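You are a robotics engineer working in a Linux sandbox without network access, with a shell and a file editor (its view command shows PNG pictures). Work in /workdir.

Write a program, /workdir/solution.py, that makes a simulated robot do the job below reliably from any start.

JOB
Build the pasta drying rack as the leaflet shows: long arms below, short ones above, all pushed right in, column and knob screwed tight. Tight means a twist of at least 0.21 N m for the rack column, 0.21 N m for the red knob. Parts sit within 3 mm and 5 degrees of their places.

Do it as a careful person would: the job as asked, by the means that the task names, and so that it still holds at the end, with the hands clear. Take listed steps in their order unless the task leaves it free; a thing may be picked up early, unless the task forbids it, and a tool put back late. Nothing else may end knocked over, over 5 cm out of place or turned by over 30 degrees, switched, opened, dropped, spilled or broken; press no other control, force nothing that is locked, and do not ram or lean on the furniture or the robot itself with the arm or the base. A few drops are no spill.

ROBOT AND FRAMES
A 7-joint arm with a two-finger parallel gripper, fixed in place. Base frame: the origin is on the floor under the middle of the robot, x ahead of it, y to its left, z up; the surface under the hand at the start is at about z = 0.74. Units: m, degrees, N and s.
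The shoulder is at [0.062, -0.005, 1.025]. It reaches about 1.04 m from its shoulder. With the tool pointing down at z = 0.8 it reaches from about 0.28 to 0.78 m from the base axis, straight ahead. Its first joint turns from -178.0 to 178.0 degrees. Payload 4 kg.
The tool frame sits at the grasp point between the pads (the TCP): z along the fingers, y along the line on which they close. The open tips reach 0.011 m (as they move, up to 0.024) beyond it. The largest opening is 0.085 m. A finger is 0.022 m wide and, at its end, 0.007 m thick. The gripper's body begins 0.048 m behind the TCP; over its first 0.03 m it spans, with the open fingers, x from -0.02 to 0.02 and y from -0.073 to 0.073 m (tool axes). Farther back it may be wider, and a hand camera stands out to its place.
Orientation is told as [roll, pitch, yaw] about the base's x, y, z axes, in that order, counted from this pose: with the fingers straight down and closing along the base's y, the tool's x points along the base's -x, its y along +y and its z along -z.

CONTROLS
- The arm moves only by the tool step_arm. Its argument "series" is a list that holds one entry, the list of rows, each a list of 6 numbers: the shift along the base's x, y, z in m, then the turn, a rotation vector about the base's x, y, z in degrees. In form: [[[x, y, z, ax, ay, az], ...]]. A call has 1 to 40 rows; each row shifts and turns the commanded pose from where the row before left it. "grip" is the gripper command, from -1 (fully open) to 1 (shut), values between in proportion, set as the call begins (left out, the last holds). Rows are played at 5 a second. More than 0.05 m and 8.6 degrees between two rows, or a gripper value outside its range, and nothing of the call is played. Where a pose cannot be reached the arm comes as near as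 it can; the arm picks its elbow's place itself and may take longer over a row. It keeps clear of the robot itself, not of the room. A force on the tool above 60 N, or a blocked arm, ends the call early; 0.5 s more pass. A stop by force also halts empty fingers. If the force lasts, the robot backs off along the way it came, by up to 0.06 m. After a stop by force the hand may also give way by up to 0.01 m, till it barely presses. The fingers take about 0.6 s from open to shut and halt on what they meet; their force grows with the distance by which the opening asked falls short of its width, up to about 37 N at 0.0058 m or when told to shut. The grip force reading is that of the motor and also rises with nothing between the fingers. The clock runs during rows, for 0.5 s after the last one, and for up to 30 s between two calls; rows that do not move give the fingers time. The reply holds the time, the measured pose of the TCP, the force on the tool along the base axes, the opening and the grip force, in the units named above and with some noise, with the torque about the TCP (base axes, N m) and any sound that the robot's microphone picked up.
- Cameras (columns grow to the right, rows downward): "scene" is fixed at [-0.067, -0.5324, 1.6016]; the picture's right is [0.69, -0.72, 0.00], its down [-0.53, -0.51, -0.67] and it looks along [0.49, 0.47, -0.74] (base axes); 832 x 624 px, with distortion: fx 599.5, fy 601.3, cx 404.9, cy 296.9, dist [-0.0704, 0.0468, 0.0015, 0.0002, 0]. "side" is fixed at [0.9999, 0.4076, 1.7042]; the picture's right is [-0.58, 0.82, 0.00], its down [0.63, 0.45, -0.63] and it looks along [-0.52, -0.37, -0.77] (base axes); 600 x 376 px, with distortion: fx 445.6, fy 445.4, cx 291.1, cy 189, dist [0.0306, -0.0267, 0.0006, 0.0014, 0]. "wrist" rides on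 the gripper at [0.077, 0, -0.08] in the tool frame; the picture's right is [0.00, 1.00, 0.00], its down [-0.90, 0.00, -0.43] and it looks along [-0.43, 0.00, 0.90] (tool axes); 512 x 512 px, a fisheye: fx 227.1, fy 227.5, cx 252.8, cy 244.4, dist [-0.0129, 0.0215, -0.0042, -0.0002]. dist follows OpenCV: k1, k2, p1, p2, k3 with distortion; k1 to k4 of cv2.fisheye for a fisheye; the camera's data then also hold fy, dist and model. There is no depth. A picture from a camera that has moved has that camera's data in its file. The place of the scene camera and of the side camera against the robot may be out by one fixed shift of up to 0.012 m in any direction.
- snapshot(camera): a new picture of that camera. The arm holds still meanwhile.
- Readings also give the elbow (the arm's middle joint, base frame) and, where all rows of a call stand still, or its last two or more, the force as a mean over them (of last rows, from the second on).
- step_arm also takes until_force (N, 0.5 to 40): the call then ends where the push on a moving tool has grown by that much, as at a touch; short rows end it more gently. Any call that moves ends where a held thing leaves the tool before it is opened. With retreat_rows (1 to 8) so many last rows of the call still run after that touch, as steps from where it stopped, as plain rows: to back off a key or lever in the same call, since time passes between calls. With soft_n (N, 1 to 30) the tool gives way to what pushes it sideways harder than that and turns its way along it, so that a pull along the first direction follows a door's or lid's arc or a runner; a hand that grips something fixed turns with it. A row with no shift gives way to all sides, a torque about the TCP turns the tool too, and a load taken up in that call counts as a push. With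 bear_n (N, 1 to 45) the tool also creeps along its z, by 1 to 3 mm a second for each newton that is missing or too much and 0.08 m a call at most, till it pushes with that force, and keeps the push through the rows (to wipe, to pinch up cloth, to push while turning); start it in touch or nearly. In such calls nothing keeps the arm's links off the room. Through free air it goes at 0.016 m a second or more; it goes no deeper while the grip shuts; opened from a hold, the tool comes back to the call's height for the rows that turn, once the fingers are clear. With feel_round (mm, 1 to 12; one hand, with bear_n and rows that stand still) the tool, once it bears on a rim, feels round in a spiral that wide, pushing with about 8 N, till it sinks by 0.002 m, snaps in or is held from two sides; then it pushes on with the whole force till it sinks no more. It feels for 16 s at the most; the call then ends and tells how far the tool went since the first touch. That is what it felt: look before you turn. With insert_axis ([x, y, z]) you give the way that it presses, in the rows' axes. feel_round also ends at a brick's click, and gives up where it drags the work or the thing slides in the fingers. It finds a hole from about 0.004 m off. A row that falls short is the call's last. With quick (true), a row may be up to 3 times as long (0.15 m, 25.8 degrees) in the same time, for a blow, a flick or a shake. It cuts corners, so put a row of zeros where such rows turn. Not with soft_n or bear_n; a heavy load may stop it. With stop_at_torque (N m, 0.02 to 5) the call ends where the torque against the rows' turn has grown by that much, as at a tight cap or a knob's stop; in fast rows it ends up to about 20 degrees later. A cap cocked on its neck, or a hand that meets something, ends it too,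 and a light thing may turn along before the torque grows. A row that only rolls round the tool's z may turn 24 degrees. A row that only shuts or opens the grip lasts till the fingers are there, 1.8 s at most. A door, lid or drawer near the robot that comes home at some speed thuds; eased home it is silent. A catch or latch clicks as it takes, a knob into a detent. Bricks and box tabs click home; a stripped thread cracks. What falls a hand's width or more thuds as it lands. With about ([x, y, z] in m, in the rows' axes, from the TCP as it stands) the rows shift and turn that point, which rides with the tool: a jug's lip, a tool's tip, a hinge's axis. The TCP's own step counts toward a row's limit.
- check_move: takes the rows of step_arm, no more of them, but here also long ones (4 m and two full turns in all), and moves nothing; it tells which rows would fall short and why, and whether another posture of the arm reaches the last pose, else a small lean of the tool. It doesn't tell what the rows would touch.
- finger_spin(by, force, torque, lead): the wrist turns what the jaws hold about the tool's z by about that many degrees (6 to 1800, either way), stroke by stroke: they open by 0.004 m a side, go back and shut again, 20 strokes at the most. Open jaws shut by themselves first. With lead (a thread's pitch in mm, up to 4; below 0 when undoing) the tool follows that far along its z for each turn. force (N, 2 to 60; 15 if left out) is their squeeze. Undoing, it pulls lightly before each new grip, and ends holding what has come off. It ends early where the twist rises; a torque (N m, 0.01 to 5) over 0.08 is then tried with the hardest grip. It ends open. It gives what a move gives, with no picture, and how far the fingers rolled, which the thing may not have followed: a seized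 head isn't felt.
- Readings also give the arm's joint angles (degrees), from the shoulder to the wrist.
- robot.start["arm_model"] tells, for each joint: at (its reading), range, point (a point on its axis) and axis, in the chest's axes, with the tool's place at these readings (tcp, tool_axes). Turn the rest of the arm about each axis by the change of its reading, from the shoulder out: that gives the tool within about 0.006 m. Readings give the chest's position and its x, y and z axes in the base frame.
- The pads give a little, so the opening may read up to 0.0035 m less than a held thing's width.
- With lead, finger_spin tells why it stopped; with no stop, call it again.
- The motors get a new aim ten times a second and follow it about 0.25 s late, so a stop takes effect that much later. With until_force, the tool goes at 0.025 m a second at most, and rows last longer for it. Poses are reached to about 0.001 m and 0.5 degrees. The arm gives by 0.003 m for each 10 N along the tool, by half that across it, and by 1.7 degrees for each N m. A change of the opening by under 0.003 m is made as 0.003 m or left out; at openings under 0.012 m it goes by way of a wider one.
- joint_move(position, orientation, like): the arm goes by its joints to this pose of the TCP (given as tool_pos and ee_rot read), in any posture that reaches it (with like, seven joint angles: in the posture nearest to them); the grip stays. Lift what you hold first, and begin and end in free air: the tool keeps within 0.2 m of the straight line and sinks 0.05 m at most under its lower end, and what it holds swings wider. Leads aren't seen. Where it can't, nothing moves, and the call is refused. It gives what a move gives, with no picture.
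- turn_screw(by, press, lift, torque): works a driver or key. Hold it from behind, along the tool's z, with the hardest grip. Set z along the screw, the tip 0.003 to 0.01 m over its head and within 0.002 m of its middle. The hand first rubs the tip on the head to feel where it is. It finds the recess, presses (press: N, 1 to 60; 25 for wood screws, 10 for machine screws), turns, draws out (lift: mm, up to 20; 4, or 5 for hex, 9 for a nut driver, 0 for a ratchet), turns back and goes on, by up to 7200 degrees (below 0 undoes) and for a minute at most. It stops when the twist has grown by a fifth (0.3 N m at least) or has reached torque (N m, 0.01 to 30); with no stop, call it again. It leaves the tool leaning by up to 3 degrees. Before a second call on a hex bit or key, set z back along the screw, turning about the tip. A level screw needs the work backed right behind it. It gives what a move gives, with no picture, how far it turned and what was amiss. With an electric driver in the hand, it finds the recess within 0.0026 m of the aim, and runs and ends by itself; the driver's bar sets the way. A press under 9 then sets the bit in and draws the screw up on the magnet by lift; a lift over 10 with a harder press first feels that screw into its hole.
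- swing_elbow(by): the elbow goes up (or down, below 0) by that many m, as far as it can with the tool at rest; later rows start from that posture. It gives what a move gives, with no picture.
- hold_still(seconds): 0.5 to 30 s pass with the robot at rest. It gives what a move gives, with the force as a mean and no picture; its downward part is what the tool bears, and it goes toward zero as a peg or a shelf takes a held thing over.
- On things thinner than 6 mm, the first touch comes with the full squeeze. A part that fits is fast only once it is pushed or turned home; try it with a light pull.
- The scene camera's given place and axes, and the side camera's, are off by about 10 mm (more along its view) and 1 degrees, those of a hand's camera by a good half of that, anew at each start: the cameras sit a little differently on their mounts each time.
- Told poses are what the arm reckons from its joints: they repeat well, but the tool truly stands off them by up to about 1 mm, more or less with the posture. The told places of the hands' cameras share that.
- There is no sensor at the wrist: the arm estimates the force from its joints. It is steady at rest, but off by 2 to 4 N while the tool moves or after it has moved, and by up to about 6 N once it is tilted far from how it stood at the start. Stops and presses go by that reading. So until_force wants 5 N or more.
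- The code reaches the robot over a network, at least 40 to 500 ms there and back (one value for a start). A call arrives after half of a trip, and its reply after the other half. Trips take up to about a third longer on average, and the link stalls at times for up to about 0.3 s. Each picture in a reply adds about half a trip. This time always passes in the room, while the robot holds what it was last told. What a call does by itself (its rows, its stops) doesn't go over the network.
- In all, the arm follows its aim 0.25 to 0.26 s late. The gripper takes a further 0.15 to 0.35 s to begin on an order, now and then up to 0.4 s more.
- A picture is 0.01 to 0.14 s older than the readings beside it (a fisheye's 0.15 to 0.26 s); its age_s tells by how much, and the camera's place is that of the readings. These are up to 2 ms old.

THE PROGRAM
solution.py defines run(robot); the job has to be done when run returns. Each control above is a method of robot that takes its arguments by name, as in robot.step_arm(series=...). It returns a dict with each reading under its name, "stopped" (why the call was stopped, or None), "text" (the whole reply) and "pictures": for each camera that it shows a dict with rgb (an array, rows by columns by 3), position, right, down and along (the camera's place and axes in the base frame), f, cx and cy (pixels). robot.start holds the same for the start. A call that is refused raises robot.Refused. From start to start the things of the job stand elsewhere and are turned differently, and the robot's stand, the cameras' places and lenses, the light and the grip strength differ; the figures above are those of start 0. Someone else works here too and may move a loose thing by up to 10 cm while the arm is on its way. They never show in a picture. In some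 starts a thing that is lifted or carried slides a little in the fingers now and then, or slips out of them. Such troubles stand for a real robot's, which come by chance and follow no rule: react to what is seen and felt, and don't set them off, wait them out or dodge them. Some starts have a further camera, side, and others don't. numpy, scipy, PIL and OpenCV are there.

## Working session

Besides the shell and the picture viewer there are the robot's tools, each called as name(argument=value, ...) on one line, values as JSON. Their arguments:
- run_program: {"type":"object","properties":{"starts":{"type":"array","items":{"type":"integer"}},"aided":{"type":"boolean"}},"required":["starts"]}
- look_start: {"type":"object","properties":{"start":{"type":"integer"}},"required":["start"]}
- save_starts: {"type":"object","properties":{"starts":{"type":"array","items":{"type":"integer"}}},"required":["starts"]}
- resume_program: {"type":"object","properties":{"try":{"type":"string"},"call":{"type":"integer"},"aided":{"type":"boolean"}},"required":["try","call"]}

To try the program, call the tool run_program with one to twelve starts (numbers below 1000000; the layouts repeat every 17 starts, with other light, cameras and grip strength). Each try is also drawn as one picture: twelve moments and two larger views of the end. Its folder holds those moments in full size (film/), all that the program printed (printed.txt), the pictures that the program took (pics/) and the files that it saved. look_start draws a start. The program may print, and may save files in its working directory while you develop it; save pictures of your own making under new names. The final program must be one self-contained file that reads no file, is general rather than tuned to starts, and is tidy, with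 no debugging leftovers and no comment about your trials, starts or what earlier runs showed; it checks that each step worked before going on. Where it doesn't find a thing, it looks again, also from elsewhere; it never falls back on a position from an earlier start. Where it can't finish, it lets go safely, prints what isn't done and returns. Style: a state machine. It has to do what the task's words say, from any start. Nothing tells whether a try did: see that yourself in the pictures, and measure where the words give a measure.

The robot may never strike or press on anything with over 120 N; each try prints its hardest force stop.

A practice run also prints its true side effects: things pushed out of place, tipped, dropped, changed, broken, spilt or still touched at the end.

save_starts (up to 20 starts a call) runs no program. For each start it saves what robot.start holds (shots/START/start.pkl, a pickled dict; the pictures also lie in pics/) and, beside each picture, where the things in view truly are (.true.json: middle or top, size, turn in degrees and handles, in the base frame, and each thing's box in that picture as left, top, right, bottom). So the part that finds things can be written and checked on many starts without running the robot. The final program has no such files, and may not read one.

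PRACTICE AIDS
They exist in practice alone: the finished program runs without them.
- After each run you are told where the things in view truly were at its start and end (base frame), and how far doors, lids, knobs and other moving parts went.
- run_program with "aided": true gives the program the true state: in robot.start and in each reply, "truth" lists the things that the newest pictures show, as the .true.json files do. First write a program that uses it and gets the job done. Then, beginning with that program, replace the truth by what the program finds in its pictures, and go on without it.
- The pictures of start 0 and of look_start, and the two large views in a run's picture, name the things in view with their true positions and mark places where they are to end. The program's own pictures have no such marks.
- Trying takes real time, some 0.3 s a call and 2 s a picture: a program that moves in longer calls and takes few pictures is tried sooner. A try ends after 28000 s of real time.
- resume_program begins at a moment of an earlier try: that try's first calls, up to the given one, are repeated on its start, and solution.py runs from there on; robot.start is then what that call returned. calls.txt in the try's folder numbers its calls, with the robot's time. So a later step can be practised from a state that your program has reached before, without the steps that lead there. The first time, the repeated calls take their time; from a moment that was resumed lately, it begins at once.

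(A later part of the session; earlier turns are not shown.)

```bash
cd /workdir; sed -n 260,500p src/60_job.py; cat dev/tools2.py; cat dev/mk.sh dev/off.py dev/n.sh dev/t.sh
```

```text
        for _ in range(4):
            left = hand.held.base[2] - self.room.table - seat
            hand.move(hand.aim_p - UP * (left + 0.002), step=0.005, until_force=9)
            left = hand.held.base[2] - self.room.table - seat
            say(" lowered", mm(hand.held.base - self.foot.base), hand.force)  # DEV
            if left > 0.002:
                hand.play(hand.STILL * 2, bear_n=12, feel_round=3, insert_axis=[0, 0, -1])
                left = hand.held.base[2] - self.room.table - seat
                say(" felt", mm(hand.held.base - self.foot.base), hand.force)  # DEV
            if left <= 0.002:
                return
        hand.move(hand.aim_p + UP * (self.room.table + tip + 0.02 - hand.held.base[2]), step=0.01)
        raise Trouble("the %s does not go down" % hand.load.shape.name)

    def bring_column(self):
        """Lays the column where the hand can take it to stand it up."""
        hand, room = self.hand, self.room
        column = self.locate(COLUMN)
        grip, space = self.best_grip(column, ROD_GRIPS)[0], room.space_round(column)
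        places = room.plan.points[::4, ::4].reshape(-1, 3)
        places = at_height(places.T, np.full(len(places), column.base[2])).T
        options = []
        for heading in range(0, 360, 15):
            spine = places[:, None] + np.outer(np.linspace(0, 0.2, 7), toward(heading))
            free = np.minimum(room.plan.read(space, spine), room.plan.read(room.to_edge, spine) - 0.03).min(1)
            options += [(norm(place + toward(heading) * 0.1 - column.at(0.1)) + 0.001 * angle_between(
                toward(heading), column.axis), Part(COLUMN, place, toward(heading))) for place in places[free > 0.045]]
        for _, laid in sorted(options, key=lambda option: option[0])[::3]:
            poses = [way(laid, room.table) for each in (grip, ERECTING_GRIPS[0]) for way in (each.pose, each.hover)]
            if hand.ease(poses) > 14:
                self.take(column, grip)
                self.put_down(*grip.pose(laid, room.table))
                return self.fetch
        raise Trouble("there is no free place for the column")

    def stand_column(self):
        """Turns the held column upright and sets it on the stud."""
        hand = self.hand

        def over(heading, height):
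            return self.upright(heading, self.foot.base + UP * height)
        heading = max(range(0, 360, 15), key=lambda heading: hand.ease([over(heading, 0.11), over(heading, 0.05)]))
        view = self.view_of_rack(lambda: over(heading, STUD_TOP + 0.05))
        self.measure_load(view)
        hand.go(*over(heading, STUD_TOP + 0.004), within=0.0005, point=hand.load.base)
        hand.look()  # DEV
        ckpt(self, "column over")  # DEV
        self.lower(0.051, STUD_TOP)
        self.release(0.03)
        self.room.rack.append(self.seated(COLUMN))
        hand.go(hand.aim_p + toward(heading) * 0.06 + UP * 0.02)
        seen = fit([hand.look()], self.seated(COLUMN).moved(UP * 0.005), (0.001, 0.001, 0.01), (3, 3, 0.001), reach=10)
        say(" stands", mm(seen.base - self.foot.base), seen.axis, round(seen.support, 2))  # DEV
        return self.screw_column

    def spin(self, height, opening, turns, **turning):
        """Grips the rack from above at that height and screws what is there down with the wrist."""
        hand = self.hand
        p = self.foot.base + UP * height
        rot = max((tool_frame(heading) for heading in range(0, 360, 15)),
                  key=lambda rot: hand.ease([(p, rot), (p + UP * 0.07, rot)]) - 0.1 * abs(hand.arm.posture(p, rot)[6]))
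        hand.open_to(opening)
        hand.travel(p + UP * 0.07, rot)
        hand.look()  # DEV
        hand.go(p, step=0.02, within=0.0007)
        left = 360 * turns
        for _ in range(6):
            reply = hand.robot.finger_spin(by=min(left, 1800), lead=PITCH, **turning)
            hand.note(reply)
            say(" spin", {k: v for k, v in reply.items() if k not in hand.robot.start}, reply["stopped"], reply["text"].split("chest axes")[1][60:])  # DEV
            left -= abs(reply["fingers rolled"])
            if reply["stopped"] or left < 45:
                break
        hand.open_to(opening)
        hand.go(hand.aim_p + UP * 0.07)
        return reply

    def screw_column(self):
        self.spin(0.225, 0.03, 4.8, force=40)
        return self.tighten_column

    def swing_round(self, pose, angle, axis):
        """Poses that carry a pose round an upright axis by that angle."""
        p, rot = pose
        steps = np.linspace(0, angle, 2 + int(abs(angle) / 5))[1:]
        return [(axis + turn(UP * step) @ (p - axis), turn(UP * step) @ rot) for step in steps]

    def tighten_column(self):
        """Twists the column by its wood until it resists."""
        hand = self.hand

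        def pose(heading, back=0.0):
            rot = tool_frame(heading, -45)
            return self.foot.base + UP * 0.115 - rot[:, 2] * 0.008 + toward(heading) * back, rot
        heading = max(range(0, 360, 15), key=lambda heading: hand.ease(
            [pose(heading, 0.07), pose(heading), pose(heading - 40)]))
        hand.open_to(0.05)
        view = self.view_of_rack(lambda: pose(heading, 0.07))
        seen = fit([view], self.seated(COLUMN), (0.001, 0.001, 0.01), reach=10)
        say(" column", mm(seen.base - self.foot.base), round(seen.support, 2))  # DEV
        ckpt(self, "before tightening")  # DEV
        for _ in range(2):
            hand.go(*pose(heading + 8), within=0.001)
            hand.move(*pose(heading))
            twists = [hand.reply["torque"][2]]
            hand.open_to(0.0)
            twists.append(hand.reply["torque"][2])
            for step in self.swing_round(pose(heading), -40, self.foot.base):
                hand.move(*step)
                twists.append(hand.reply["torque"][2])
            force = hand.force  # DEV
            hand.open_to(0.05)
            say(" twist", twists, hand.reply["torque"][2], force - hand.force)  # DEV
        hand.go(*pose(heading - 40, 0.07))
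        return self.fetch

    def facing(self, hub, azimuth, radius, aside=0.0):
        """The pose of the tool that points the held arm at a socket, with its tip that far from the hub's middle."""
        load = self.hand.load
        outward = unit(np.cross(toward(azimuth + 90), hub.axis))
        rot = tool_frame(azimuth + 180, 20)
        rot = turn_onto(rot @ load.axis, -outward) @ rot
        return hub.centre + outward * radius + toward(azimuth + 90) * aside - rot @ load.top, rot

    def sighting(self, hub, azimuth):
        """The pose from which the camera looks at the hub's side, over the held arm."""
        rot = tool_frame(azimuth + 180, 42)
        return hub.centre + toward(azimuth) * 0.2 + UP * 0.07 - rot @ CAMERA_AT, rot

    def choose_station(self, hub, pitch):
        """The side of the rack at which the hand works best; for short arms it lies between two long ones."""
        below = self.on_rack(LONG_ARM) if hub.shape is SMALL_HUB else []
        sides = heading_of(below[0].axis) + np.arange(30, 360, 60) if below else range(0, 360, 10)
        return max(sides, key=lambda azimuth: self.hand.ease(
            [self.sighting(hub, azimuth)] + [self.facing(hub, azimuth + step, radius) for radius in (0.01, 0.05)
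                                             for step in (-pitch / 2, 0, pitch / 2, pitch)]))

    def aim_at_socket(self, far, hub, azimuth):
        """Measures the hub, the socket and the held arm from close by, with the arm's tip clear of the column."""
        hand, placed = self.hand, self.on_rack(self.hand.load.shape)
        hand.go(*self.facing(hub, azimuth, hub.shape.radius + 0.028, aside=-0.024))
        near = hand.look()
        self.measure_load(near)
        hub = fit([far, near], hub, (0.003, 0.003, 0.002), (2, 2, 0.001), reach=6, before=[hand.held] + placed)
        azimuth += wrap(true_yaw(hub.shape) - azimuth, 360 / hand.load.shape.count)
        say(" hub", mm(hub.centre - self.seated(hub.shape).centre), np.degrees(hub.axis[:2]).round(1), round(hub.support, 2), "azimuth", azimuth, "err", err(hub))  # DEV
        return hub, azimuth

    def insert(self, far, hub):
        """Pushes the held arm into the socket nearest to the station; after a miss it tries higher and lower."""
        hand, mouth = self.hand, hub.shape.radius
        azimuth = self.station + wrap(true_yaw(hub.shape) - self.station, 360 / hand.load.shape.count)
        for rise in (0.0, 0.002, -0.002, 0.004):
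            hub, azimuth = self.aim_at_socket(far, hub, azimuth)
            aim = hub.moved(UP * rise)
            hand.go(*self.facing(aim, azimuth, mouth + 0.014))
            hand.go(*self.facing(aim, azimuth, mouth + 0.006), within=0.0006, point=hand.load.top)
            ckpt(self, "before socket")  # DEV
            inward = hand.held.axis
            hand.move(hand.aim_p + inward * (SOCKET_DEPTH + 0.010), step=0.004, until_force=7 if mouth > 0.025 else 6)
            depth = mouth - norm(hand.held.top - hub.centre)
            say(" in", mm(depth), round(hand.force @ inward, 1), "rise", mm(rise), bool(hand.reply["stopped"]))  # DEV
            if depth > 0.007:
                return hub, azimuth
            hand.go(hand.aim_p - inward * 0.02)
        raise Trouble("the %s misses its socket" % hand.load.shape.name)

    def last_azimuth(self, shape):
        """Where the last arm of a hub is left: the long ones leave gaps over the loose parts near the rack."""
        offsets = [flat(part.centre - self.foot.base) for part in self.room.loose if shape is LONG_ARM]
        return max(self.station + np.arange(0, 60, 5), key=lambda azimuth: min(
            [60] + [abs(wrap(heading_of(offset) - azimuth, 60)) + 400 * (norm(offset) - 0.15) for offset in offsets]))

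    def plug(self):
        """Pushes the held arm into a free socket of its hub and turns the hub on by one socket."""
        hand, shape = self.hand, self.hand.load.shape
        hub_shape, pitch = LARGE_HUB if shape is LONG_ARM else SMALL_HUB, 360 / shape.count
        if hand.load.axis[0] < 0:
            hand.load = Part(shape, hand.load.top, -hand.load.axis)
        placed = len(self.on_rack(shape))
        if not placed:
            self.station = self.choose_station(self.seated(hub_shape), pitch)
        far = self.view_of_rack(lambda: self.sighting(self.seated(hub_shape), self.station))
        hub, azimuth = self.insert(far, self.seated(hub_shape))
        goal = self.station + pitch if placed < shape.count - 1 else self.last_azimuth(shape)
        angle = goal - azimuth + 2 * np.sign(goal - azimuth) if abs(goal - azimuth) > 2 else 0.0
        hand.play(hand.rows(self.swing_round((hand.aim_p, hand.aim_rot), angle, hub.centre)) + hand.STILL * 2)
        self.centre_rack(hub.centre)
        say(" swung", mm(hub_shape.radius - norm(hand.held.top - hub.centre)), round(hand.force @ hand.held.axis, 1))  # DEV
        hand.move(hand.aim_p + hand.held.axis * 0.012, step=0.002, until_force=7 if shape is LONG_ARM else 6)
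        say(" pushed", mm(hub_shape.radius - norm(hand.held.top - hub.centre)), round(hand.force @ hand.held.axis, 1), bool(hand.reply["stopped"]))  # DEV
        hand.look()  # DEV
        self.release(0.012)
        self.room.rack = [part for part in self.room.rack if part.shape is not shape]
        spokes = [toward(goal + k * pitch) for k in range(placed + 1)]
        self.room.rack += [Part(shape, hub.centre + spoke * (hub_shape.radius - SOCKET_DEPTH), spoke) for spoke in spokes]
        hand.go(hand.aim_p + UP * 0.035)
        hand.go(hand.aim_p + UP * 0.015 + toward(goal) * 0.11)
        view, home = hand.look(), self.on_rack(shape)[0]
        seen = fit([view], home, (0.004, 0.004, 0.004), (0.001, 3, 3), np.column_stack([home.axis, np.cross(UP, home.axis), UP]), reach=16, before=[hub])
        say(" arm out by", mm((seen.top - home.top) @ home.axis), "droop", mm(seen.top[2] - home.top[2]), "turn", round(wrap(heading_of(seen.axis) - goal), 1), round(seen.support, 2), "err", err(home))  # DEV
        return self.fetch

    def screw_knob(self):
        self.spin(0.262, 0.05, 8, force=30, torque=0.35)
        self.look_at(self.foot.base, 0.5)
        return None

    def put_back(self):
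        """Returns the held part to where it was taken."""
        self.put_down(*self.hand.source)
        return self.fetch

    def search(self):
        """Looks for a part that has left the fingers."""
        ckpt(self, "dropped at %s" % self.hand.p)  # DEV
        self.look_again(self.hand.p)
        return self.fetch

    def run(self, state):
        failures = Counter()
        while state:
            ckpt(self, "STATE " + state.__name__)  # DEV
            try:
                state = state()
            except Trouble as trouble:
                print("Trouble: %s." % trouble)
                say("TROUBLE", trouble)  # DEV
                step = len(self.room.rack)
                failures[step] += 1
                if failures[step] > 4:
                    return
                if isinstance(trouble, Dropped):
                    state = self.search
                elif self.hand.load and failures[step] % 2 == 0:
                    state = self.put_back


# ---- development only
import pickle as _pk, os as _os, json as _js, traceback as _tb
np.set_printoptions(precision=3, suppress=True, linewidth=160)
class Logged:
    def __init__(s, robot):
        s._r = robot; s.start = robot.start; s.Refused = robot.Refused; s.log = []; s.n = 0; s.last = robot.start; s.truth = robot.start.get('truth'); s.f = open('trace.txt', 'w'); s.notes = open('notes.txt', 'w'); s.job = None
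    def __getattr__(s, name):
        f = getattr(s._r, name)
        def call(**kw):
            s.n += 1
            try: r = f(**kw)
            except s.Refused as e:
                print(s.n, name, 'REFUSED', e, file=s.f, flush=True); raise
            if r.get('truth'): s.truth = r['truth']
            if 'tool_pos' in r: s.last = r
            a = {k: (v if k != 'series' else (len(v[0]), np.round(np.sum(v[0], 0) * [1e3, 1e3, 1e3, 1, 1, 1], 1).tolist())) for k, v in kw.items() if k not in ('like', 'position', 'orientation')}
            skip = ('t:', 'tool_pos', 'ee_rot', 'wrist_force', 'torque:', 'opening', 'finger_force', 'joint angles', 'elbow', 'chest', 'joints allow', 'taken', 'mean force')
            extra = ' | '.join(l for l in r['text'].split('\n') if not l.startswith(skip))
            if 'tool_pos' in r: print(s.n, name, a, '-> t', r['t'], r['tool_pos'], r['ee_rot'], 'F', r['wrist_force'], 'T', r['torque'], 'op', r['opening'], r['finger_force'], 'q', [round(x) for x in r['joint angles']], extra, file=s.f, flush=True)
            else: print(s.n, name, a, extra, ('pic %d' % len(s.log)) if name == 'snapshot' else '', file=s.f, flush=True)
            if name == 'snapshot':
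                pic = dict(r['pictures'][kw['camera']]); pic.update(call=s.n, cam=kw['camera'], truth=r.get('truth'), **{k: s.last[k] for k in ('tool_pos', 'ee_rot', 'opening')})
                if s.job:
                    h = s.job.hand; tup = lambda p: (SHAPES.index(p.shape), p.base.copy(), p.axis.copy())
                    pic.update(mount=h.mount.copy(), table=h.room.table, rack=[tup(p) for p in h.room.rack], loose=[tup(p) for p in h.room.loose], load=h.load and tup(h.held), where=[f.name for f in _tb.extract_stack()[-7:-2]])
                s.log.append(pic)
            return r
        return call
    def save(s): _pk.dump(s.log, open('log.pkl', 'wb'))
    def true(s, name): return [t for t in s.truth if name in t['name']]
L = None
def say(*a):
    print('#', *a, file=L.f, flush=True); print('[%d]' % L.n, *a, file=L.notes, flush=True)
def mm(v): return (np.array(v) * 1000).round(1).tolist()
TRUE_NAMES = {'collar': 'dark foot collar', 'column': 'rack column', 'long arm': 'long rack arm', 'short arm': 'short rack arm'}
def err(part):
    ts = [t for t in (L.truth or []) if t['name'] == TRUE_NAMES.get(part.shape.name, part.shape.name)]
    if not ts: return None
    c = part.at(part.shape.extent / 2); t = min(ts, key=lambda t: norm(t['centre'] - c)); d = np.array(t['centre']) - c
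    if part.shape.count > 1:
        A = np.column_stack([part.axis, unit(np.cross(UP, part.axis)), UP])
        return mm(d @ A), round(min(t['tilt'], 180 - t['tilt']) - 90), mm(t['foot_top_z'][0] + 0.006 - part.top[2])
    return mm(d), t['tilt']
def true_yaw(shape):
    t = L.true(shape.name)
    if not t: t = [x for p in L.log if p['truth'] for x in p['truth'] if x['name'] == shape.name][-1:]
    return t[0]['yaw']
class _P(_pk.Pickler):
    def persistent_id(s, o):
        if isinstance(o, type) and globals().get(o.__name__) is o: return 'c' + o.__name__
        if isinstance(o, Shape): return 'c' + [k for k, v in globals().items() if v is o and k.isupper()][0]
        if isinstance(o, Logged): return 'r'
        if isinstance(o, View): return 'n'
        if isinstance(o, Plan): return 'p'
def ckpt(job, label=''):
    if label.startswith('STATE') or ALL_CKPT:
        with open('ckpt_%d.pkl' % L.n, 'wb') as f: _P(f).dump((label, job))
    say('CKPT', label, 't', L.last['t'])
def restore(name, call):
    class U(_pk.Unpickler):
        def persistent_load(s, k): return L if k == 'r' else None if k in 'np' else globals()[k[1:]]
    import glob
    L.n = call
    label, job = U(open(glob.glob('/workdir/runs/%s*/ckpt_%d.pkl' % (name, call))[0], 'rb')).load()
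    job.room.plan = Room(job.room.base).plan
    return label, job
RESUME = None; ALL_CKPT = False; BODY = None
def run(robot):
    global L
    L = Logged(robot)
    try:
        if RESUME: label, job = restore(*RESUME)
        else: label, job = 'STATE survey', Job(L)
        L.job = job
        if BODY: BODY(job)
        else: job.run(getattr(job, label.split()[1]))
    except Exception: 
        say(_tb.format_exc()); print(_tb.format_exc()[-400:])
    finally: L.save(); print('t', L.last['t'], 'calls', L.n)
cd /workdir; cat src/[1-6]*.py dev/tools2.py > solution.py; echo "$1" >> solution.py; [ -n "$2" ] && cat $2 >> solution.py; python3 -m py_compile solution.py; date
import sys,pickle,glob,types
sys.path.insert(0,'/workdir/dev')
for f in sorted(glob.glob('/workdir/src/[0-8]*.py')): exec(compile(open(f).read(),f,'exec'))
np.set_printoptions(precision=3,suppress=True,linewidth=160)
def mm(v): return (np.array(v)*1000).round(1).tolist()
def load(run): return pickle.load(open(glob.glob('/workdir/runs/%03d_*/log.pkl'%run)[0] if isinstance(run,int) else '/workdir/runs/%s/log.pkl'%run,'rb'))
def fake(pic,mount=np.zeros(6)):
    h=types.SimpleNamespace(p=np.array(pic['tool_pos']),rot=Rotation.from_euler('xyz',pic['ee_rot'],degrees=True).as_matrix()@TOOL_DOWN,opening=pic['opening'],mount=mount)
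    h.eye_p=np.array([0.0775,0,-0.0799]); h.eye_rot=np.array([[0,1,0],[-0.9026,0,-0.4305],[-0.4305,0,0.9026]]).T
    return h
def mkview(pic,mount=np.zeros(6)): return View(pic,fake(pic,mount))
def draw(v,parts,size=512,box=None,gain=1.0):
    if box is None: box=(0,0,512)
    x,y,n=box
    im=cv2.resize(np.clip(v.rgb[y:y+n,x:x+n]*gain,0,255).astype('uint8'),(size,size),interpolation=cv2.INTER_CUBIC)
    for part in parts:
        A=frame_about(part.axis); P=part.shape.outline((v.p-part.base)@A)[0]@A.T+part.base; ok=v.sees(P)
        for u,k in zip((v.project(P)-[x,y]+.5)*size/n,ok): cv2.circle(im,tuple(u.astype(int)),1,(0,255,0) if k else (255,0,255),-1)
    return im
def sheet(ims,cols,out='/tmp/a.png'):
    ims=list(ims)+[ims[0]*0]*(-len(ims)%cols)
    cv2.imwrite(out,np.vstack([np.hstack(ims[i:i+cols]) for i in range(0,len(ims),cols)])[...,::-1])
def survey_log(s): return load(('018' if s<26 else '019')+'_start%d'%s)
TN={'marble foot':FOOT,'dark foot collar':COLLAR,'large hub':LARGE_HUB,'long rack arm':LONG_ARM,'spacer sleeve':SLEEVE,'small hub':SMALL_HUB,'short rack arm':SHORT_ARM,'rack column':COLUMN}
def tparts(truth):
    out=[]
    for t in truth:
        sh=TN.get(t['name'])
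        if sh is None: continue
        c=np.array(t['centre'])
        if sh is COLUMN: a=toward(t['yaw']); out.append(Part(sh,c-a*0.1,a))
        elif sh.lies: a=toward(t['yaw']+90); out.append(Part(sh,c-a*sh.length/2,a))
        else: out.append(Part(sh,at_height(c,t['foot_top_z'][0])))
    return out
def P(t): return Part(SHAPES[t[0]],t[1],t[2])
def lview(p): return mkview(p,p['mount'])
def bycall(log,c): return [p for p in log if p['call']==c][0]
def crop(v,point,n,parts=(),size=400,gain=1.0):
    u=v.project(point); x,y=np.clip((u-n/2).astype(int),0,512-n); return draw(v,parts,size,(x,y,n),gain)
#!/bin/sh
# notes of a run: n.sh RUN from to
grep -v "CKPT\|rating" /workdir/runs/$1/notes.txt | awk -v a=$2 -v b=$3 '/^\[/{n=substr($1,2)+0} n>=a && n<=b' | sed "s/np.float64//g; s/'heading': //; s/'lean': //; s/'roll': //; s/, 'length'.*//; s/, /,/g" | cut -c1-${4:-200}
#!/bin/sh
# trace of a run: t.sh RUN from to
awk -v a=$2 -v b=$3 '/^[0-9]/{n=$1+0} n>=a && n<=b' /workdir/runs/$1/trace.txt | grep -v CKPT | sed "s/step_arm //; s/'series': //; s/, /,/g; s/ T \[[^]]*\]//; s/; the commanded pose is now the measured one//; s/out of reach,approached as far as the arm can/OOR/; s/snapshot {'camera': 'wrist'}//; s/\.0,/,/g" | cut -c1-${4:-260}
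```

```bash
cd /workdir; cat /tmp/sock.py; cat /tmp/moves.py; cat dev/body_push.py; ls runs; ls /tmp/*.py /tmp/*.pkl
```

```text
exec(open('/workdir/dev/off.py').read())
def socket_marks(view, hub, azimuths, rise=0.0, inset=0.001):
    spots=[]
    for radius, sink in ((0.002, inset), (0.0045, inset), (0.0075, 0.0), (0.009, 0.0)):
        offs = ring(12)[:, :2] * radius
        ang = np.radians(azimuths)[:, None] + np.arcsin(offs[:, 0] / hub.shape.radius)
        local = np.stack([np.cos(ang) * (hub.shape.radius - sink), np.sin(ang) * (hub.shape.radius - sink), np.broadcast_to(offs[:, 1] + rise, ang.shape)], -1)
        spots.append(np.log(view.colours(view.project(hub.centre + local @ turn_onto(UP, hub.axis).T))[..., 0] + view.haze))
    return np.sort(np.hstack(spots[2:]))[:, :20].mean(1) - np.hstack([spots[0][:, ::2], spots[1]]).mean(1)
for run in ('022_start3','022_start1','021_start7','022_start2','021_start1'):
    log=load(run)
    for i,p in enumerate(log):
        w=p.get('where') or ['']
        if not (w[-1]=='view_of_rack' and 'plug' in w) : continue
        near=log[i+1] if i+1<len(log) else None
        v=lview(p); rack=[P(t) for t in p['rack']]
        hub0=[x for x in rack if x.shape in (LARGE_HUB,SMALL_HUB)][-1]; pitch=60 if hub0.shape is LARGE_HUB else 90
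        vs=[v]+([lview(near)] if near and near['where'][-1]=='aim_at_socket' else [])
        t=[t for t in p['truth'] if t['name']==hub0.shape.name][0]
        before=[x for x in rack if x.shape.count>1]
        hub=fit(vs,hub0,(0.003,0.003,0.002),(2,2,0.001),reach=6,before=before)
        out=[]
        for vv in vs:
            b=heading_of(vv.p-hub.centre); az=b+np.arange(-50,50.1,0.5)
            S=np.array([socket_marks(vv,hub,az,r) for r in np.arange(-0.003,0.0031,0.0005)])
            r,k=np.unravel_index(S.argmax(),S.shape)
            out.append((round(az[k]-b),round(wrap(az[k]-t['yaw'],pitch),1),float(r*0.5-3),round(float(S.max()),2), round(wrap(az[S[6].argmax()]-t['yaw'],pitch),1)))
        print(run[-6:],p['call'],hub0.shape.name[:5],'hub err',mm(t['centre']-hub.centre),'dz',mm(hub.centre[2]-hub0.centre[2]),str(out).replace('np.float64',''))
exec(open('/workdir/dev/off.py').read())
log=load(sys.argv[1]); last={}
for p in log:
    if not p['truth']: continue
    cur={}
    for t in p['truth']: cur.setdefault(t['name'],[]).append(t)
    for n,ts in cur.items():
        for t in ts:
            c=np.array(t['centre']); old=last.setdefault(n,[])
            d=[norm(c-o[0]) for o in old]
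            if not old or min(d)>0.004:
                if p is not log[0] and p['call']>27: print(p['call'],n,mm(c),t['yaw'],t['tilt'],'nearest before',mm(min(d)) if d else None, p['where'][-3:])
                old.append((c,t['yaw']))
def BODY(job):
    hand=job.hand; hub=job.seated(LARGE_HUB)
    def row(tag):
        say(tag,'depth',mm(0.029-norm(flat(hand.held.top-hub.centre))),'F',round(hand.force@inward,1),'Fz',hand.force[2],'Fy',round(hand.force@np.cross(UP,inward),1))
    def tr():
        hand.look(); a=[t for t in L.truth if t['name']=='long rack arm' and t['centre'][2]>0.85][0]; h=L.true('large hub')[0]
        say('  truth depth',mm(0.1115-norm(flat(np.array(a['centre'])-h['centre']))),'arm z',a['centre'][2],a['tilt'],a['yaw'],'hub',mm(h['centre']),h['tilt'],h['yaw'],'foot',L.true('marble foot')[0]['centre'][2])
    ax=tool_frame(0,20).T@toward(0); mid=hand.load.at(0.065)
    up=tool_frame(0,20).T@UP; ax=unit(ax-0.012*up); hand.load=Part(LONG_ARM,mid-ax*0.065-up*0.0026,ax)
    hand.go(*job.facing(hub,279,0.035),within=0.0006,point=hand.load.top); tr(); say(err(hand.held))
    inward=hand.held.axis
    hand.play([np.r_[inward*0.003,0,0,0]]*4+hand.STILL*3); row('push')
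    for k in range(14):
        if MODE=='twist' and k>3:
            poses=[]
            p0,r0,tip=hand.aim_p,hand.aim_rot,hand.held.top
            for j,a in enumerate((6,0,-6,0)):
                R=turn(inward*a); poses.append((tip+R@(p0-tip)+inward*0.0015*(j+1)/4,R@r0))
            hand.play(hand.rows(poses)+hand.STILL*3)
        else: hand.play([np.r_[inward*0.0015,0,0,0]]+hand.STILL*3)
        row('push')
        if k in (7,10,13): tr()
        if hand.force@inward<-13: break
    hand.play([np.r_[-inward*0.002,0,0,0]]*2+hand.STILL*3); row('back')
    hand.open_to(0.02); row('open'); tr()
002_start7
003_start7
004_start5
005_start5
006_start5
007_start7
008_start7
009_start7
010_start7
011_start7
012_start7
013_start7
014_start7
015_start7
016_start7
017_start7
018_start17
018_start18
018_start19
018_start20
018_start21
018_start22
018_start23
018_start24
018_start25
019_start26
019_start27
019_start28
019_start29
019_start30
019_start31
019_start32
019_start33
020_start1
020_start7
021_start1
021_start7
022_start1
022_start2
022_start3
022_start4
023_start2
024_start2
025_start2
/tmp/body.py
/tmp/col.py
/tmp/lib.py
/tmp/mount17.pkl
/tmp/mount18.pkl
/tmp/mount19.pkl
/tmp/mount20.pkl
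/tmp/mount21.pkl
/tmp/mount22.pkl
/tmp/mount23.pkl
/tmp/mount24.pkl
/tmp/mount25.pkl
/tmp/mount26.pkl
/tmp/mount27.pkl
/tmp/mount28.pkl
/tmp/mount29.pkl
/tmp/mount30.pkl
/tmp/mount31.pkl
/tmp/mount32.pkl
/tmp/mount33.pkl
/tmp/moves.py
/tmp/room17.pkl
/tmp/room18.pkl
/tmp/room19.pkl
/tmp/room20.pkl
/tmp/room21.pkl
/tmp/room22.pkl
/tmp/room23.pkl
/tmp/room24.pkl
/tmp/room25.pkl
/tmp/room26.pkl
/tmp/room27.pkl
/tmp/room28.pkl
/tmp/room29.pkl
/tmp/room30.pkl
/tmp/room31.pkl
/tmp/room32.pkl
/tmp/room33.pkl
/tmp/sock.py
/tmp/t.py
/tmp/v.py
/tmp/x5.pkl
```

View /workdir/start0/pics/000_scene.png

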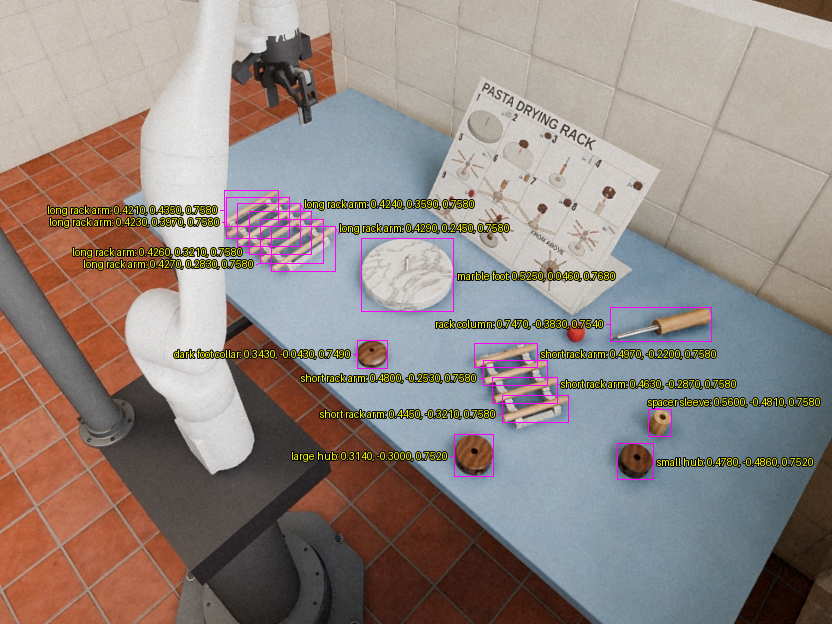

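```bash
cd /workdir; sh dev/n.sh 022_start3 0 330 190 | head -150
```

```text
[24] mount [0.9,-0.9,-0.3] [0.27 0.08 0.29] table [296.6,-433.7,739.8] [0.91,0.9,0.92,0.93,0.94]
[24] found 17 missing []
[24] take collar [596.1,-253.0,748.8] {250,30,0.0
[27]  seen [-0.2,-0.1,0.0] 0.94
[30]  gripped 0.0535 [-0.4,-0.0,-0.2] [-1.62  0.37 -0.05]
[33]  foot [0.2,0.6,-0.0] 0.61
[33]  in hand [-0.3,0.5,-0.3] [-0.1,0.5,-0.2] 0.8 0.84 err ([-0.1,0.6,-0.1],0) ([0.4,0.3,-0.2],0)
[36]  lowered [0.7,-0.1,27.2] [-0.87  1.97  7.03]
[39]  seated [0.3,-0.6,-0.4] 0.78
[39] take column [593.3,-418.5,754.8] {0,20,0
[43]  seen [-1.7,-0.5,-0.0] 0.79
[46]  gripped 0.0101 [-0.0,-0.0,0.2] [-0.04  0.08 -0.23]
[54] look again [618.3,-388.8,753.3] [('column',[616.5,-387.8,754.8])]
[54] take column [616.5,-387.8,754.8] {0,0,0
[57]  seen [-0.2,-0.1,-0.0] 0.89
[60]  gripped 0.0101 [0.1,-0.4,-0.2] [-0.48 -0.6  -0.05]
[68] look again [509.5,-349.0,753.9] [('column',[509.1,-348.8,754.8]),('large hub',[471.5,-207.8,751.8])]
[68] take column [509.1,-348.8,754.8] {180,45,-12
[72]  seen [0.1,0.0,-0.0] 0.9
[75]  gripped 0.0283 [0.2,0.9,-0.1] [0.82 0.97 1.3 ]
[78]  foot [1.1,0.3,-0.0] 0.54
[78]  in hand [-0.2,-0.7,2.3] [0.9,-0.6,1.2] 0.8 0.85 err ([0.3,-0.4,-0.5],0) ([0.9,-0.1,1.0],0)
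[84]  lowered [-0.0,0.8,49.1] [-1.45  0.99  1.32]
[87]  stands [-0.1,-0.6,49.0] [0.008 0.006 1.   ] 0.74
[94]  spin {'mean force': [-0.84,0.39,0.42],'fingers rolled': 960.0,'strokes': 6} None s rolled: 960.0
strokes: 6
[95]  spin {'mean force': [-0.74,-0.52,0.22],'fingers rolled': 720.0,'strokes': 5} None s rolled: 720.0
strokes: 5
[96]  spin {'mean force': [-0.8,-0.21,-0.5],'fingers rolled': 48.0,'strokes': 1} None s rolled: 48.0
strokes: 1
[103]  foot [1.7,-2.0,-0.0] 0.49
[103]  column [0.3,-0.4,44.5] 0.68
[116]  twist [0.24,0.41,0.47,0.44,0.54,0.72,0.56,0.36,0.17,0.44,0.55] 0.09 [-2.67  0.19 -0.01]
[129]  twist [0.1,0.11,0.49,0.36,0.49,0.72,0.66,0.45,0.22,0.4,0.44] -0.02 [-2.75  0.82 -0.06]
[130] take large hub [471.5,-207.8,751.8] {60,40,0.0
[133]  seen [0.0,0.2,0.0] 0.94
[136]  gripped 0.0576 [0.5,-0.4,0.0] [1.7  0.94 1.02]
[139]  foot [-0.3,0.3,-0.0] 0.88
[139]  in hand [0.1,-0.2,0.2] [0.1,-0.2,0.2] 0.0 0.56 err ([0.3,0.8,0.3],0) ([0.5,0.6,0.5],0)
[142]  lowered [-0.1,-0.0,232.4] [-0.1 -0.3  1.9]
[143]  felt [0.3,1.8,152.4] [0.3  0.01 2.13]
[144]  lowered [0.3,1.6,149.6] [-0.06  0.08  5.34]
[147]  seated [0.2,2.3,-0.9] 0.68
[147] take long arm [315.1,248.6,757.8] {180,20,12
[151]  seen [9.9,17.1,-0.0] 0.29
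[154] look again [315.1,248.6,757.8] [('long arm',[299.6,357.5,757.8]),('long arm',[301.1,388.5,757.8]),('long arm',[322.8,275.3,757.8]),('long arm',[296.4,314.3,757.8]),('long arm',[201.0,1
[154] TROUBLE the long arm is not where it was seen
[154] take long arm [201.0,17.5,757.8] {0,20,22
[158]  seen [-2.7,-8.1,0.0] 0.52
[161]  gripped 0.0 [0.4,0.6,-0.6] [ 0.59 -1.23  0.21]
[166] look again [201.0,17.5,757.8] []
[166] TROUBLE the fingers did not close on the long arm
[166] take long arm [322.8,275.3,757.8] {180,20,12
[169]  seen [0.7,-0.1,-0.0] 0.92
[172]  gripped 0.012 [0.6,0.3,-0.6] [-0.26 -0.14  0.55]
[175]  foot [-0.1,0.0,-0.0] 0.76
[177]  in hand [-1.0,-0.3,-0.6] [-1.0,-0.7,-0.5] 0.1 0.83 err ([-1.3,0.3,0.1],0,-0.8) ([-0.1,-0.2,-0.1],0,-0.9)
[177]  hub [0.1,-0.4,-0.3] [ 0.  -0.1] 0.82 azimuth 244.0 err ([0.7,0.3,0.4],0)
[182]  in 17.0 -9.1 rise 0.0 True
[183]  swung 16.5 -2.3
[184]  pushed 16.6 -3.2 True
[189]  arm out by -0.8 droop -2.7 turn 2.5 0.59 err ([0.7,4.5,-3.6],-3,-9.6)
[189] take long arm [296.4,314.3,757.8] {180,20,12
[192]  seen [1.1,-0.8,0.0] 0.84
[196]  gripped 0.012 [-0.9,-0.4,-0.8] [-0.44 -0.72  0.21]
[199]  foot [-0.4,0.7,-0.0] 0.75
[201]  in hand [1.8,-0.1,-4.0] [-0.5,-0.5,1.9] 2.2 0.9 err ([0.3,-0.0,1.9],-2,-3.7) ([0.0,-0.3,0.7],-2,-1.7)
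[201]  hub [-0.0,-0.2,0.2] [ 1.9 -0.2] 0.85 azimuth 273.0 err ([0.8,-0.5,-0.1],2)
[206]  in 17.1 -7.4 rise 0.0 True
[207]  swung 16.6 -2.5
[208]  pushed 16.6 -4.7 True
[213]  arm out by -0.1 droop 0.1 turn 0.1 0.46 err ([0.3,3.3,-5.1],-3,-11.1)
[213] take long arm [299.6,357.5,757.8] {180,20,12
[215] TROUBLE a move was stopped: stopped in row 18: the arm was blocked (hand on something outside); the commanded pose is now the measured one
[215] take long arm [299.6,357.5,757.8] {180,20,12
[217] TROUBLE a move was stopped: stopped in row 3: the arm was blocked (hand on something outside); the commanded pose is now the measured one
[217] take long arm [299.6,357.5,757.8] {180,20,12
[221] TROUBLE a move did not arrive: stopped in row 2: the arm was blocked (hand on something outside); the commanded pose is now the measured one
[221] take long arm [299.6,357.5,757.8] {180,20,12
[224]  seen [0.9,-1.2,0.0] 0.87
[228]  gripped 0.012 [-0.1,-1.0,-0.0] [-0.31  0.36  0.21]
[231]  foot [-0.4,0.3,-0.0] 0.78
[233]  in hand [0.3,-0.4,-3.4] [-1.1,-0.7,0.2] 1.3 0.92 err ([-1.3,-0.5,2.1],0,0.6) ([-0.4,-1.0,0.7],0,1.1)
[233]  hub [-0.1,-0.4,0.7] [1.8 0.2] 0.85 azimuth 273.0 err ([0.9,-0.1,0.4],2)
[238]  in 18.3 -2.3 rise 0.0 True
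[239]  swung 17.8 -3.0
[240]  pushed 17.7 -4.5 True
[245]  arm out by -0.6 droop -1.3 turn 1.9 0.59 err ([0.2,3.8,-3.6],-2,-7.6)
[245] take long arm [301.1,388.5,757.8] {180,20,0
[247] TROUBLE a move was stopped: stopped in row 18: the arm was blocked; the commanded pose is now the measured one
[247] take long arm [301.1,388.5,757.8] {180,20,0
[250]  seen [1.9,-2.4,-0.0] 0.91
[253]  gripped 0.012 [-0.1,0.6,0.7] [-1.05  0.33 -0.35]
[256]  foot [-0.4,1.1,-0.0] 0.74
[258]  in hand [0.8,-0.1,-1.0] [-0.3,-0.4,2.0] 1.1 0.9 err ([-0.5,0.2,0.1],0,-1.3) ([-0.9,-0.1,0.5],0,0.7)
[258]  hub [0.1,0.3,0.3] [1.8 1.4] 0.85 azimuth 272.0 err ([0.8,-0.4,-0.1],2)
[261]  in 18.1 -6.0 rise 0.0 False
[262]  swung 17.9 -6.6
[263]  pushed 19.3 -7.5 True
[270]  arm out by -0.1 droop -3.3 turn 1.8 0.61 err ([0.3,3.4,-2.1],-2,-7.1)
[270] take long arm [311.7,438.4,757.8] {180,20,0
[275]  seen [10.0,-6.2,-0.0] 0.23
[280] look again [311.7,438.4,757.8] [('long arm',[295.1,423.3,757.8]),('long arm',[200.9,125.0,757.8])]
[280] TROUBLE the long arm is not where it was seen
[280] take long arm [200.9,125.0,757.8] {180,20,12
[285]  seen [-12.3,0.4,-0.0] 0.52
[288]  gripped 0.0 [-0.2,-0.1,0.3] [-0.66  0.11  0.45]
[293] look again [200.9,125.0,757.8] []
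[293] TROUBLE the fingers did not close on the long arm
[293] take long arm [295.1,423.3,757.8] {180,20,0
[296]  seen [0.3,-0.2,-0.0] 0.91
[299]  gripped 0.012 [0.4,-0.1,0.0] [-0.22 -0.27  0.44]
[303]  foot [-0.7,1.0,-0.0] 0.74
[305]  in hand [-0.5,-0.3,-0.4] [-0.4,-0.4,-0.5] 0.1 0.91 err ([-0.7,-0.1,-0.0],0,-0.0) ([-0.1,-0.4,-0.3],0,-0.4)
[305]  hub [-0.1,0.4,0.1] [1.5 1.7] 0.84 azimuth 273.0 err ([0.8,-0.8,0.0],2)
[308]  in 17.2 -7.2 rise 0.0 True
[309]  swung 16.6 -2.8
[310]  pushed 16.8 -3.5 True
[315]  arm out by 0.4 droop -1.2 turn 2.5 0.58 err ([0.9,4.5,-2.0],-2,-5.0)
[328] take long arm [289.1,459.8,757.8] {0,20,0
```

```bash
cd /workdir; sh dev/n.sh 022_start1 0 900 170 | grep -v "in hand\|foot\|seen\|gripped" | head -120; cat runs/022_start1/printed.txt | head -30
```

```text
[25] mount [-1.2,1.1,-12.9] [-0.17 -0.29  0.18] table [645.7,41.1,739.6] [0.97,0.92,0.96,0.96,0.95]
[25] found 17 missing []
[25] take collar [699.4,102.4,748.6] {290,30,0.0
[37]  lowered [-0.1,0.2,27.9] [-1.89 -1.62  4.24]
[40]  seated [-0.7,-0.1,0.2] 0.77
[40] take column [894.0,96.6,754.6] {180,0,30
[52] look again [894.0,96.6,754.6] [('column',[912.1,95.1,754.6])]
[52] TROUBLE the fingers did not close on the column
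[52] take column [912.1,95.1,754.6] {0,0,-30
[68] look again [820.5,53.8,754.3] [('column',[822.7,54.4,754.6])]
[68] take column [822.7,54.4,754.6] {180,45,0
[84]  lowered [-0.2,-0.0,49.6] [ 0.79  0.99 -0.35]
[87]  stands [-0.2,0.7,49.4] [ 0.006 -0.012  1.   ] 0.93
[93]  spin {'mean force': [-0.58,1.74,0.2],'fingers rolled': 890.0,'strokes': 6} None s rolled: 890.0
strokes: 6
[94]  spin {'mean force': [-0.62,0.54,1.18],'fingers rolled': 697.0,'strokes': 6} None s rolled: 697.0
strokes: 6
[95]  spin {'mean force': [-1.28,0.34,0.06],'fingers rolled': 141.0,'strokes': 2} None s rolled: 141.0
strokes: 2
[101]  column [-0.1,-0.7,44.2] 0.75
[114]  twist [-0.14,-0.2,-0.37,0.07,0.07,0.26,0.29,0.25,0.11,0.31,0.57] 0.02 [ 0.96 -2.27  0.78]
[127]  twist [-0.08,-0.42,0.27,-0.04,0.01,-0.09,0.26,0.31,0.15,0.2,0.19] -0.13 [ 0.65 -3.6   0.73]
[128] take large hub [533.3,11.1,751.6] {300,40,0.0
[143]  lowered [-0.4,-0.2,150.0] [-2.47 -0.88  0.85]
[146]  seated [0.5,-0.1,-0.9] 0.77
[146] take long arm [238.1,490.4,757.6] {0,20,0
[157]  hub [-0.1,0.1,-0.5] [0.5 0.1] 0.81 azimuth 207.0 err ([-0.7,-0.1,0.9],0)
[163]  in 16.4 -8.2 rise 0.0 True
[164]  swung 16.5 1.0
[165]  pushed 16.9 1.2 True
[170]  arm out by -0.2 droop -2.9 turn 2.3 0.78 err ([0.2,4.2,-4.1],-4,-10.1)
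[170] take long arm [230.5,529.5,757.6] {180,20,0
[182]  hub [-0.7,-0.1,0.5] [ 0.  -1.2] 0.76 azimuth 184.0 err ([-0.0,-0.0,-0.2],2)
[188]  in 17.5 -5.6 rise 0.0 False
[189]  swung 18.2 -3.8
[190]  pushed 18.1 -0.1 True
[195]  arm out by -0.6 droop -4.4 turn 1.8 0.69 err ([-0.1,2.5,-5.2],-4,-11.2)
[195] take long arm [223.1,566.6,757.6] {180,20,0
[207]  hub [0.5,-0.1,0.4] [ 0.5 -1.9] 0.77 azimuth 182.0 err ([-0.6,0.0,1.0],2)
[211]  in 17.3 -8.4 rise 0.0 True
[212]  swung 17.7 -0.2
[213]  pushed 17.8 -0.3 True
[218]  arm out by -0.7 droop -3.3 turn 2.4 0.73 err ([-0.0,4.3,-4.0],-3,-8.0)
[218] take long arm [215.8,604.0,757.6] {0,20,0
[229]  hub [0.4,0.2,-0.2] [ 1.1 -1.6] 0.76 azimuth 184.0 err ([-1.0,-0.1,0.6],2)
[232]  in 17.2 -7.8 rise 0.0 True
[233]  swung 17.2 0.8
[234]  pushed 18.0 0.2 True
[239]  arm out by -0.2 droop -1.7 turn 2.1 0.73 err ([-0.0,2.6,-1.4],-2,-4.4)
[239] take long arm [207.9,641.6,757.6] {0,20,0
[250]  hub [-0.6,0.0,0.3] [ 2.2 -1. ] 0.74 azimuth 184.0 err ([-0.4,0.8,0.1],2)
[254]  in 17.6 -7.4 rise 0.0 False
[255]  swung 18.2 -1.1
[256]  pushed 17.9 -1.4 True
[262]  arm out by -0.7 droop -0.6 turn 2.6 0.8 err ([0.1,4.5,-1.9],-2,-4.9)
[262] take long arm [199.7,679.4,757.6] {0,20,0
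[280]  hub [0.2,-0.1,-0.2] [0.9 0.2] 0.72 azimuth 184.0 err ([-0.7,0.9,0.6],0)
[285]  in 16.6 -2.6 rise 0.0 True
[286]  swung 16.6 -2.5
[287]  pushed 16.6 -2.2 True
[292]  arm out by 0.3 droop -1.0 turn -1.6 0.7 err ([0.2,-3.2,-1.4],-2,-4.4)
[292] take spacer sleeve [854.2,288.9,757.6] {350,40,0.0
[308]  lowered [-0.1,-0.0,175.4] [-2.35 -1.38  3.35]
[311]  seated [-0.3,-0.2,-0.2] 0.79
[311] take small hub [645.2,41.7,751.6] {250,30,0.0
[326]  lowered [0.2,0.1,210.1] [-0.77  0.37  1.48]
[329]  seated [-0.2,0.3,0.1] 0.57
[329] take short arm [551.4,216.6,757.6] {0,20,0
[342]  hub [-0.1,-0.2,-0.3] [0.5 0.3] 0.67 azimuth -152.0 err ([-0.0,-0.0,0.7],0)
[345]  in 0.6 -0.0 rise 0.0 True
[348]  hub [0.7,0.4,-0.6] [0.5 0.2] 0.7 azimuth -152.0 err ([-0.8,0.4,1.0],0)
[354]  in 2.1 0.2 rise 2.0 True
[357]  hub [0.4,0.1,-0.5] [0.4 0.1] 0.67 azimuth -154.0 err ([-0.5,-0.3,0.9],0)
[363]  in 0.1 -2.3 rise -2.0 True
[366]  hub [0.8,0.2,-0.5] [ 0.4 -0. ] 0.65 azimuth -155.0 err ([-0.9,0.6,0.9],0)
[371]  in 11.2 -0.7 rise 4.0 True
[372]  swung 11.5 0.4
[373]  pushed 12.8 1.5 True
[378]  arm out by 3.6 droop 0.0 turn 1.9 0.64 err ([3.6,2.4,-4.1],-5,-9.1)
[378] take short arm [587.8,205.3,757.6] {0,20,12
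[391]  hub [-0.3,-0.1,0.1] [ 1.  -1.1] 0.66 azimuth -140.0 err ([-0.6,-0.2,1.3],2)
[394]  in 4.0 0.2 rise 0.0 True
[397]  hub [-0.2,-0.3,0.1] [ 1.6 -2.1] 0.68 azimuth -141.0 err ([-0.7,-0.0,1.3],3)
[403]  in 15.2 -0.6 rise 2.0 True
[404]  swung 15.0 0.5
[405]  pushed 16.7 0.5 True
[410]  arm out by 0.6 droop -0.2 turn 1.9 0.8 err ([0.9,0.9,-1.7],-3,-5.7)
[410] take short arm [624.2,195.7,757.6] {0,20,0
[423]  hub [-0.1,0.5,-0.1] [1.8 0.4] 0.66 azimuth -144.00000000000003 err ([-0.6,-0.5,1.4],3)
[426]  in 15.2 -0.4 rise 0.0 True
[427]  swung 15.8 2.4
[428]  pushed 16.3 1.8 True
[433]  arm out by 1.5 droop -0.3 turn 1.3 0.74 err ([0.6,1.3,-1.6],-2,-3.6)
[433] take short arm [661.9,184.8,757.6] {0,20,0
[446]  hub [0.0,-0.0,-1.1] [-0.   0.5] 0.72 azimuth -142.0 err ([-0.6,0.5,1.4],0)
[449]  in 1.5 0.1 rise 0.0 True
[452]  hub [-0.1,-0.5,-0.9] [0.3 0.4] 0.7 azimuth -140.0 err ([-0.5,-0.1,1.3],0)
[457]  in 15.1 0.7 rise 2.0 True
[458]  swung 15.2 0.3
[459]  pushed 15.1 -0.4 True
[464]  arm out by 0.9 droop -0.9 turn -1.6 0.75 err ([1.6,-2.3,-0.7],-2,-2.7)
[464] take red knob [661.2,331.3,753.1] {110,45,0.0
[465]    route 21 -14.9
[472]    route 21 -14.9
[484]  lowered [-0.3,-0.4,241.3] [-0.2  2.2  1.4]
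[485]  felt [-0.2,-0.1,240.7] [0.31 0.87 8.41]
[486]  lowered [0.1,-0.2,240.7] [-2.22 -5.45 15.79]
[487]  felt [0.8,1.3,240.8] [ 1.03 -0.08  7.41]
[488]  lowered [0.8,1.2,240.8] [-4.92 -6.22 16.17]
[489]  felt [1.1,0.2,240.3] [-0.39 -1.77  8.68]
[490]  lowered [1.1,0.1,240.2] [ 2.5   1.59 13.97]
[491]  felt [1.4,0.2,240.1] [2.36 0.75 8.44]
[492] TROUBLE the red knob does not go down
[498]    route 21 -14.9
[499] TROUBLE the red knob slipped out of the fingers
[502] look again [505.3,239.0,1083.4] []
[516] take red knob [671.4,259.5,753.1] {60,30,0.0
[524]    route 21 -4.0
[526] look again [671.4,259.5,753.1] []
[539] take red knob [593.4,383.7,753.1] {140,30,0.0
Trouble: the fingers did not close on the column.
Trouble: the red knob does not go down.
Trouble: the foot is not in sight.
Trouble: the red knob slipped out of the fingers.
Trouble: the red knob is not where it was seen.
Trouble: the red knob is not where it was seen.
t 1095.0 calls 545
```

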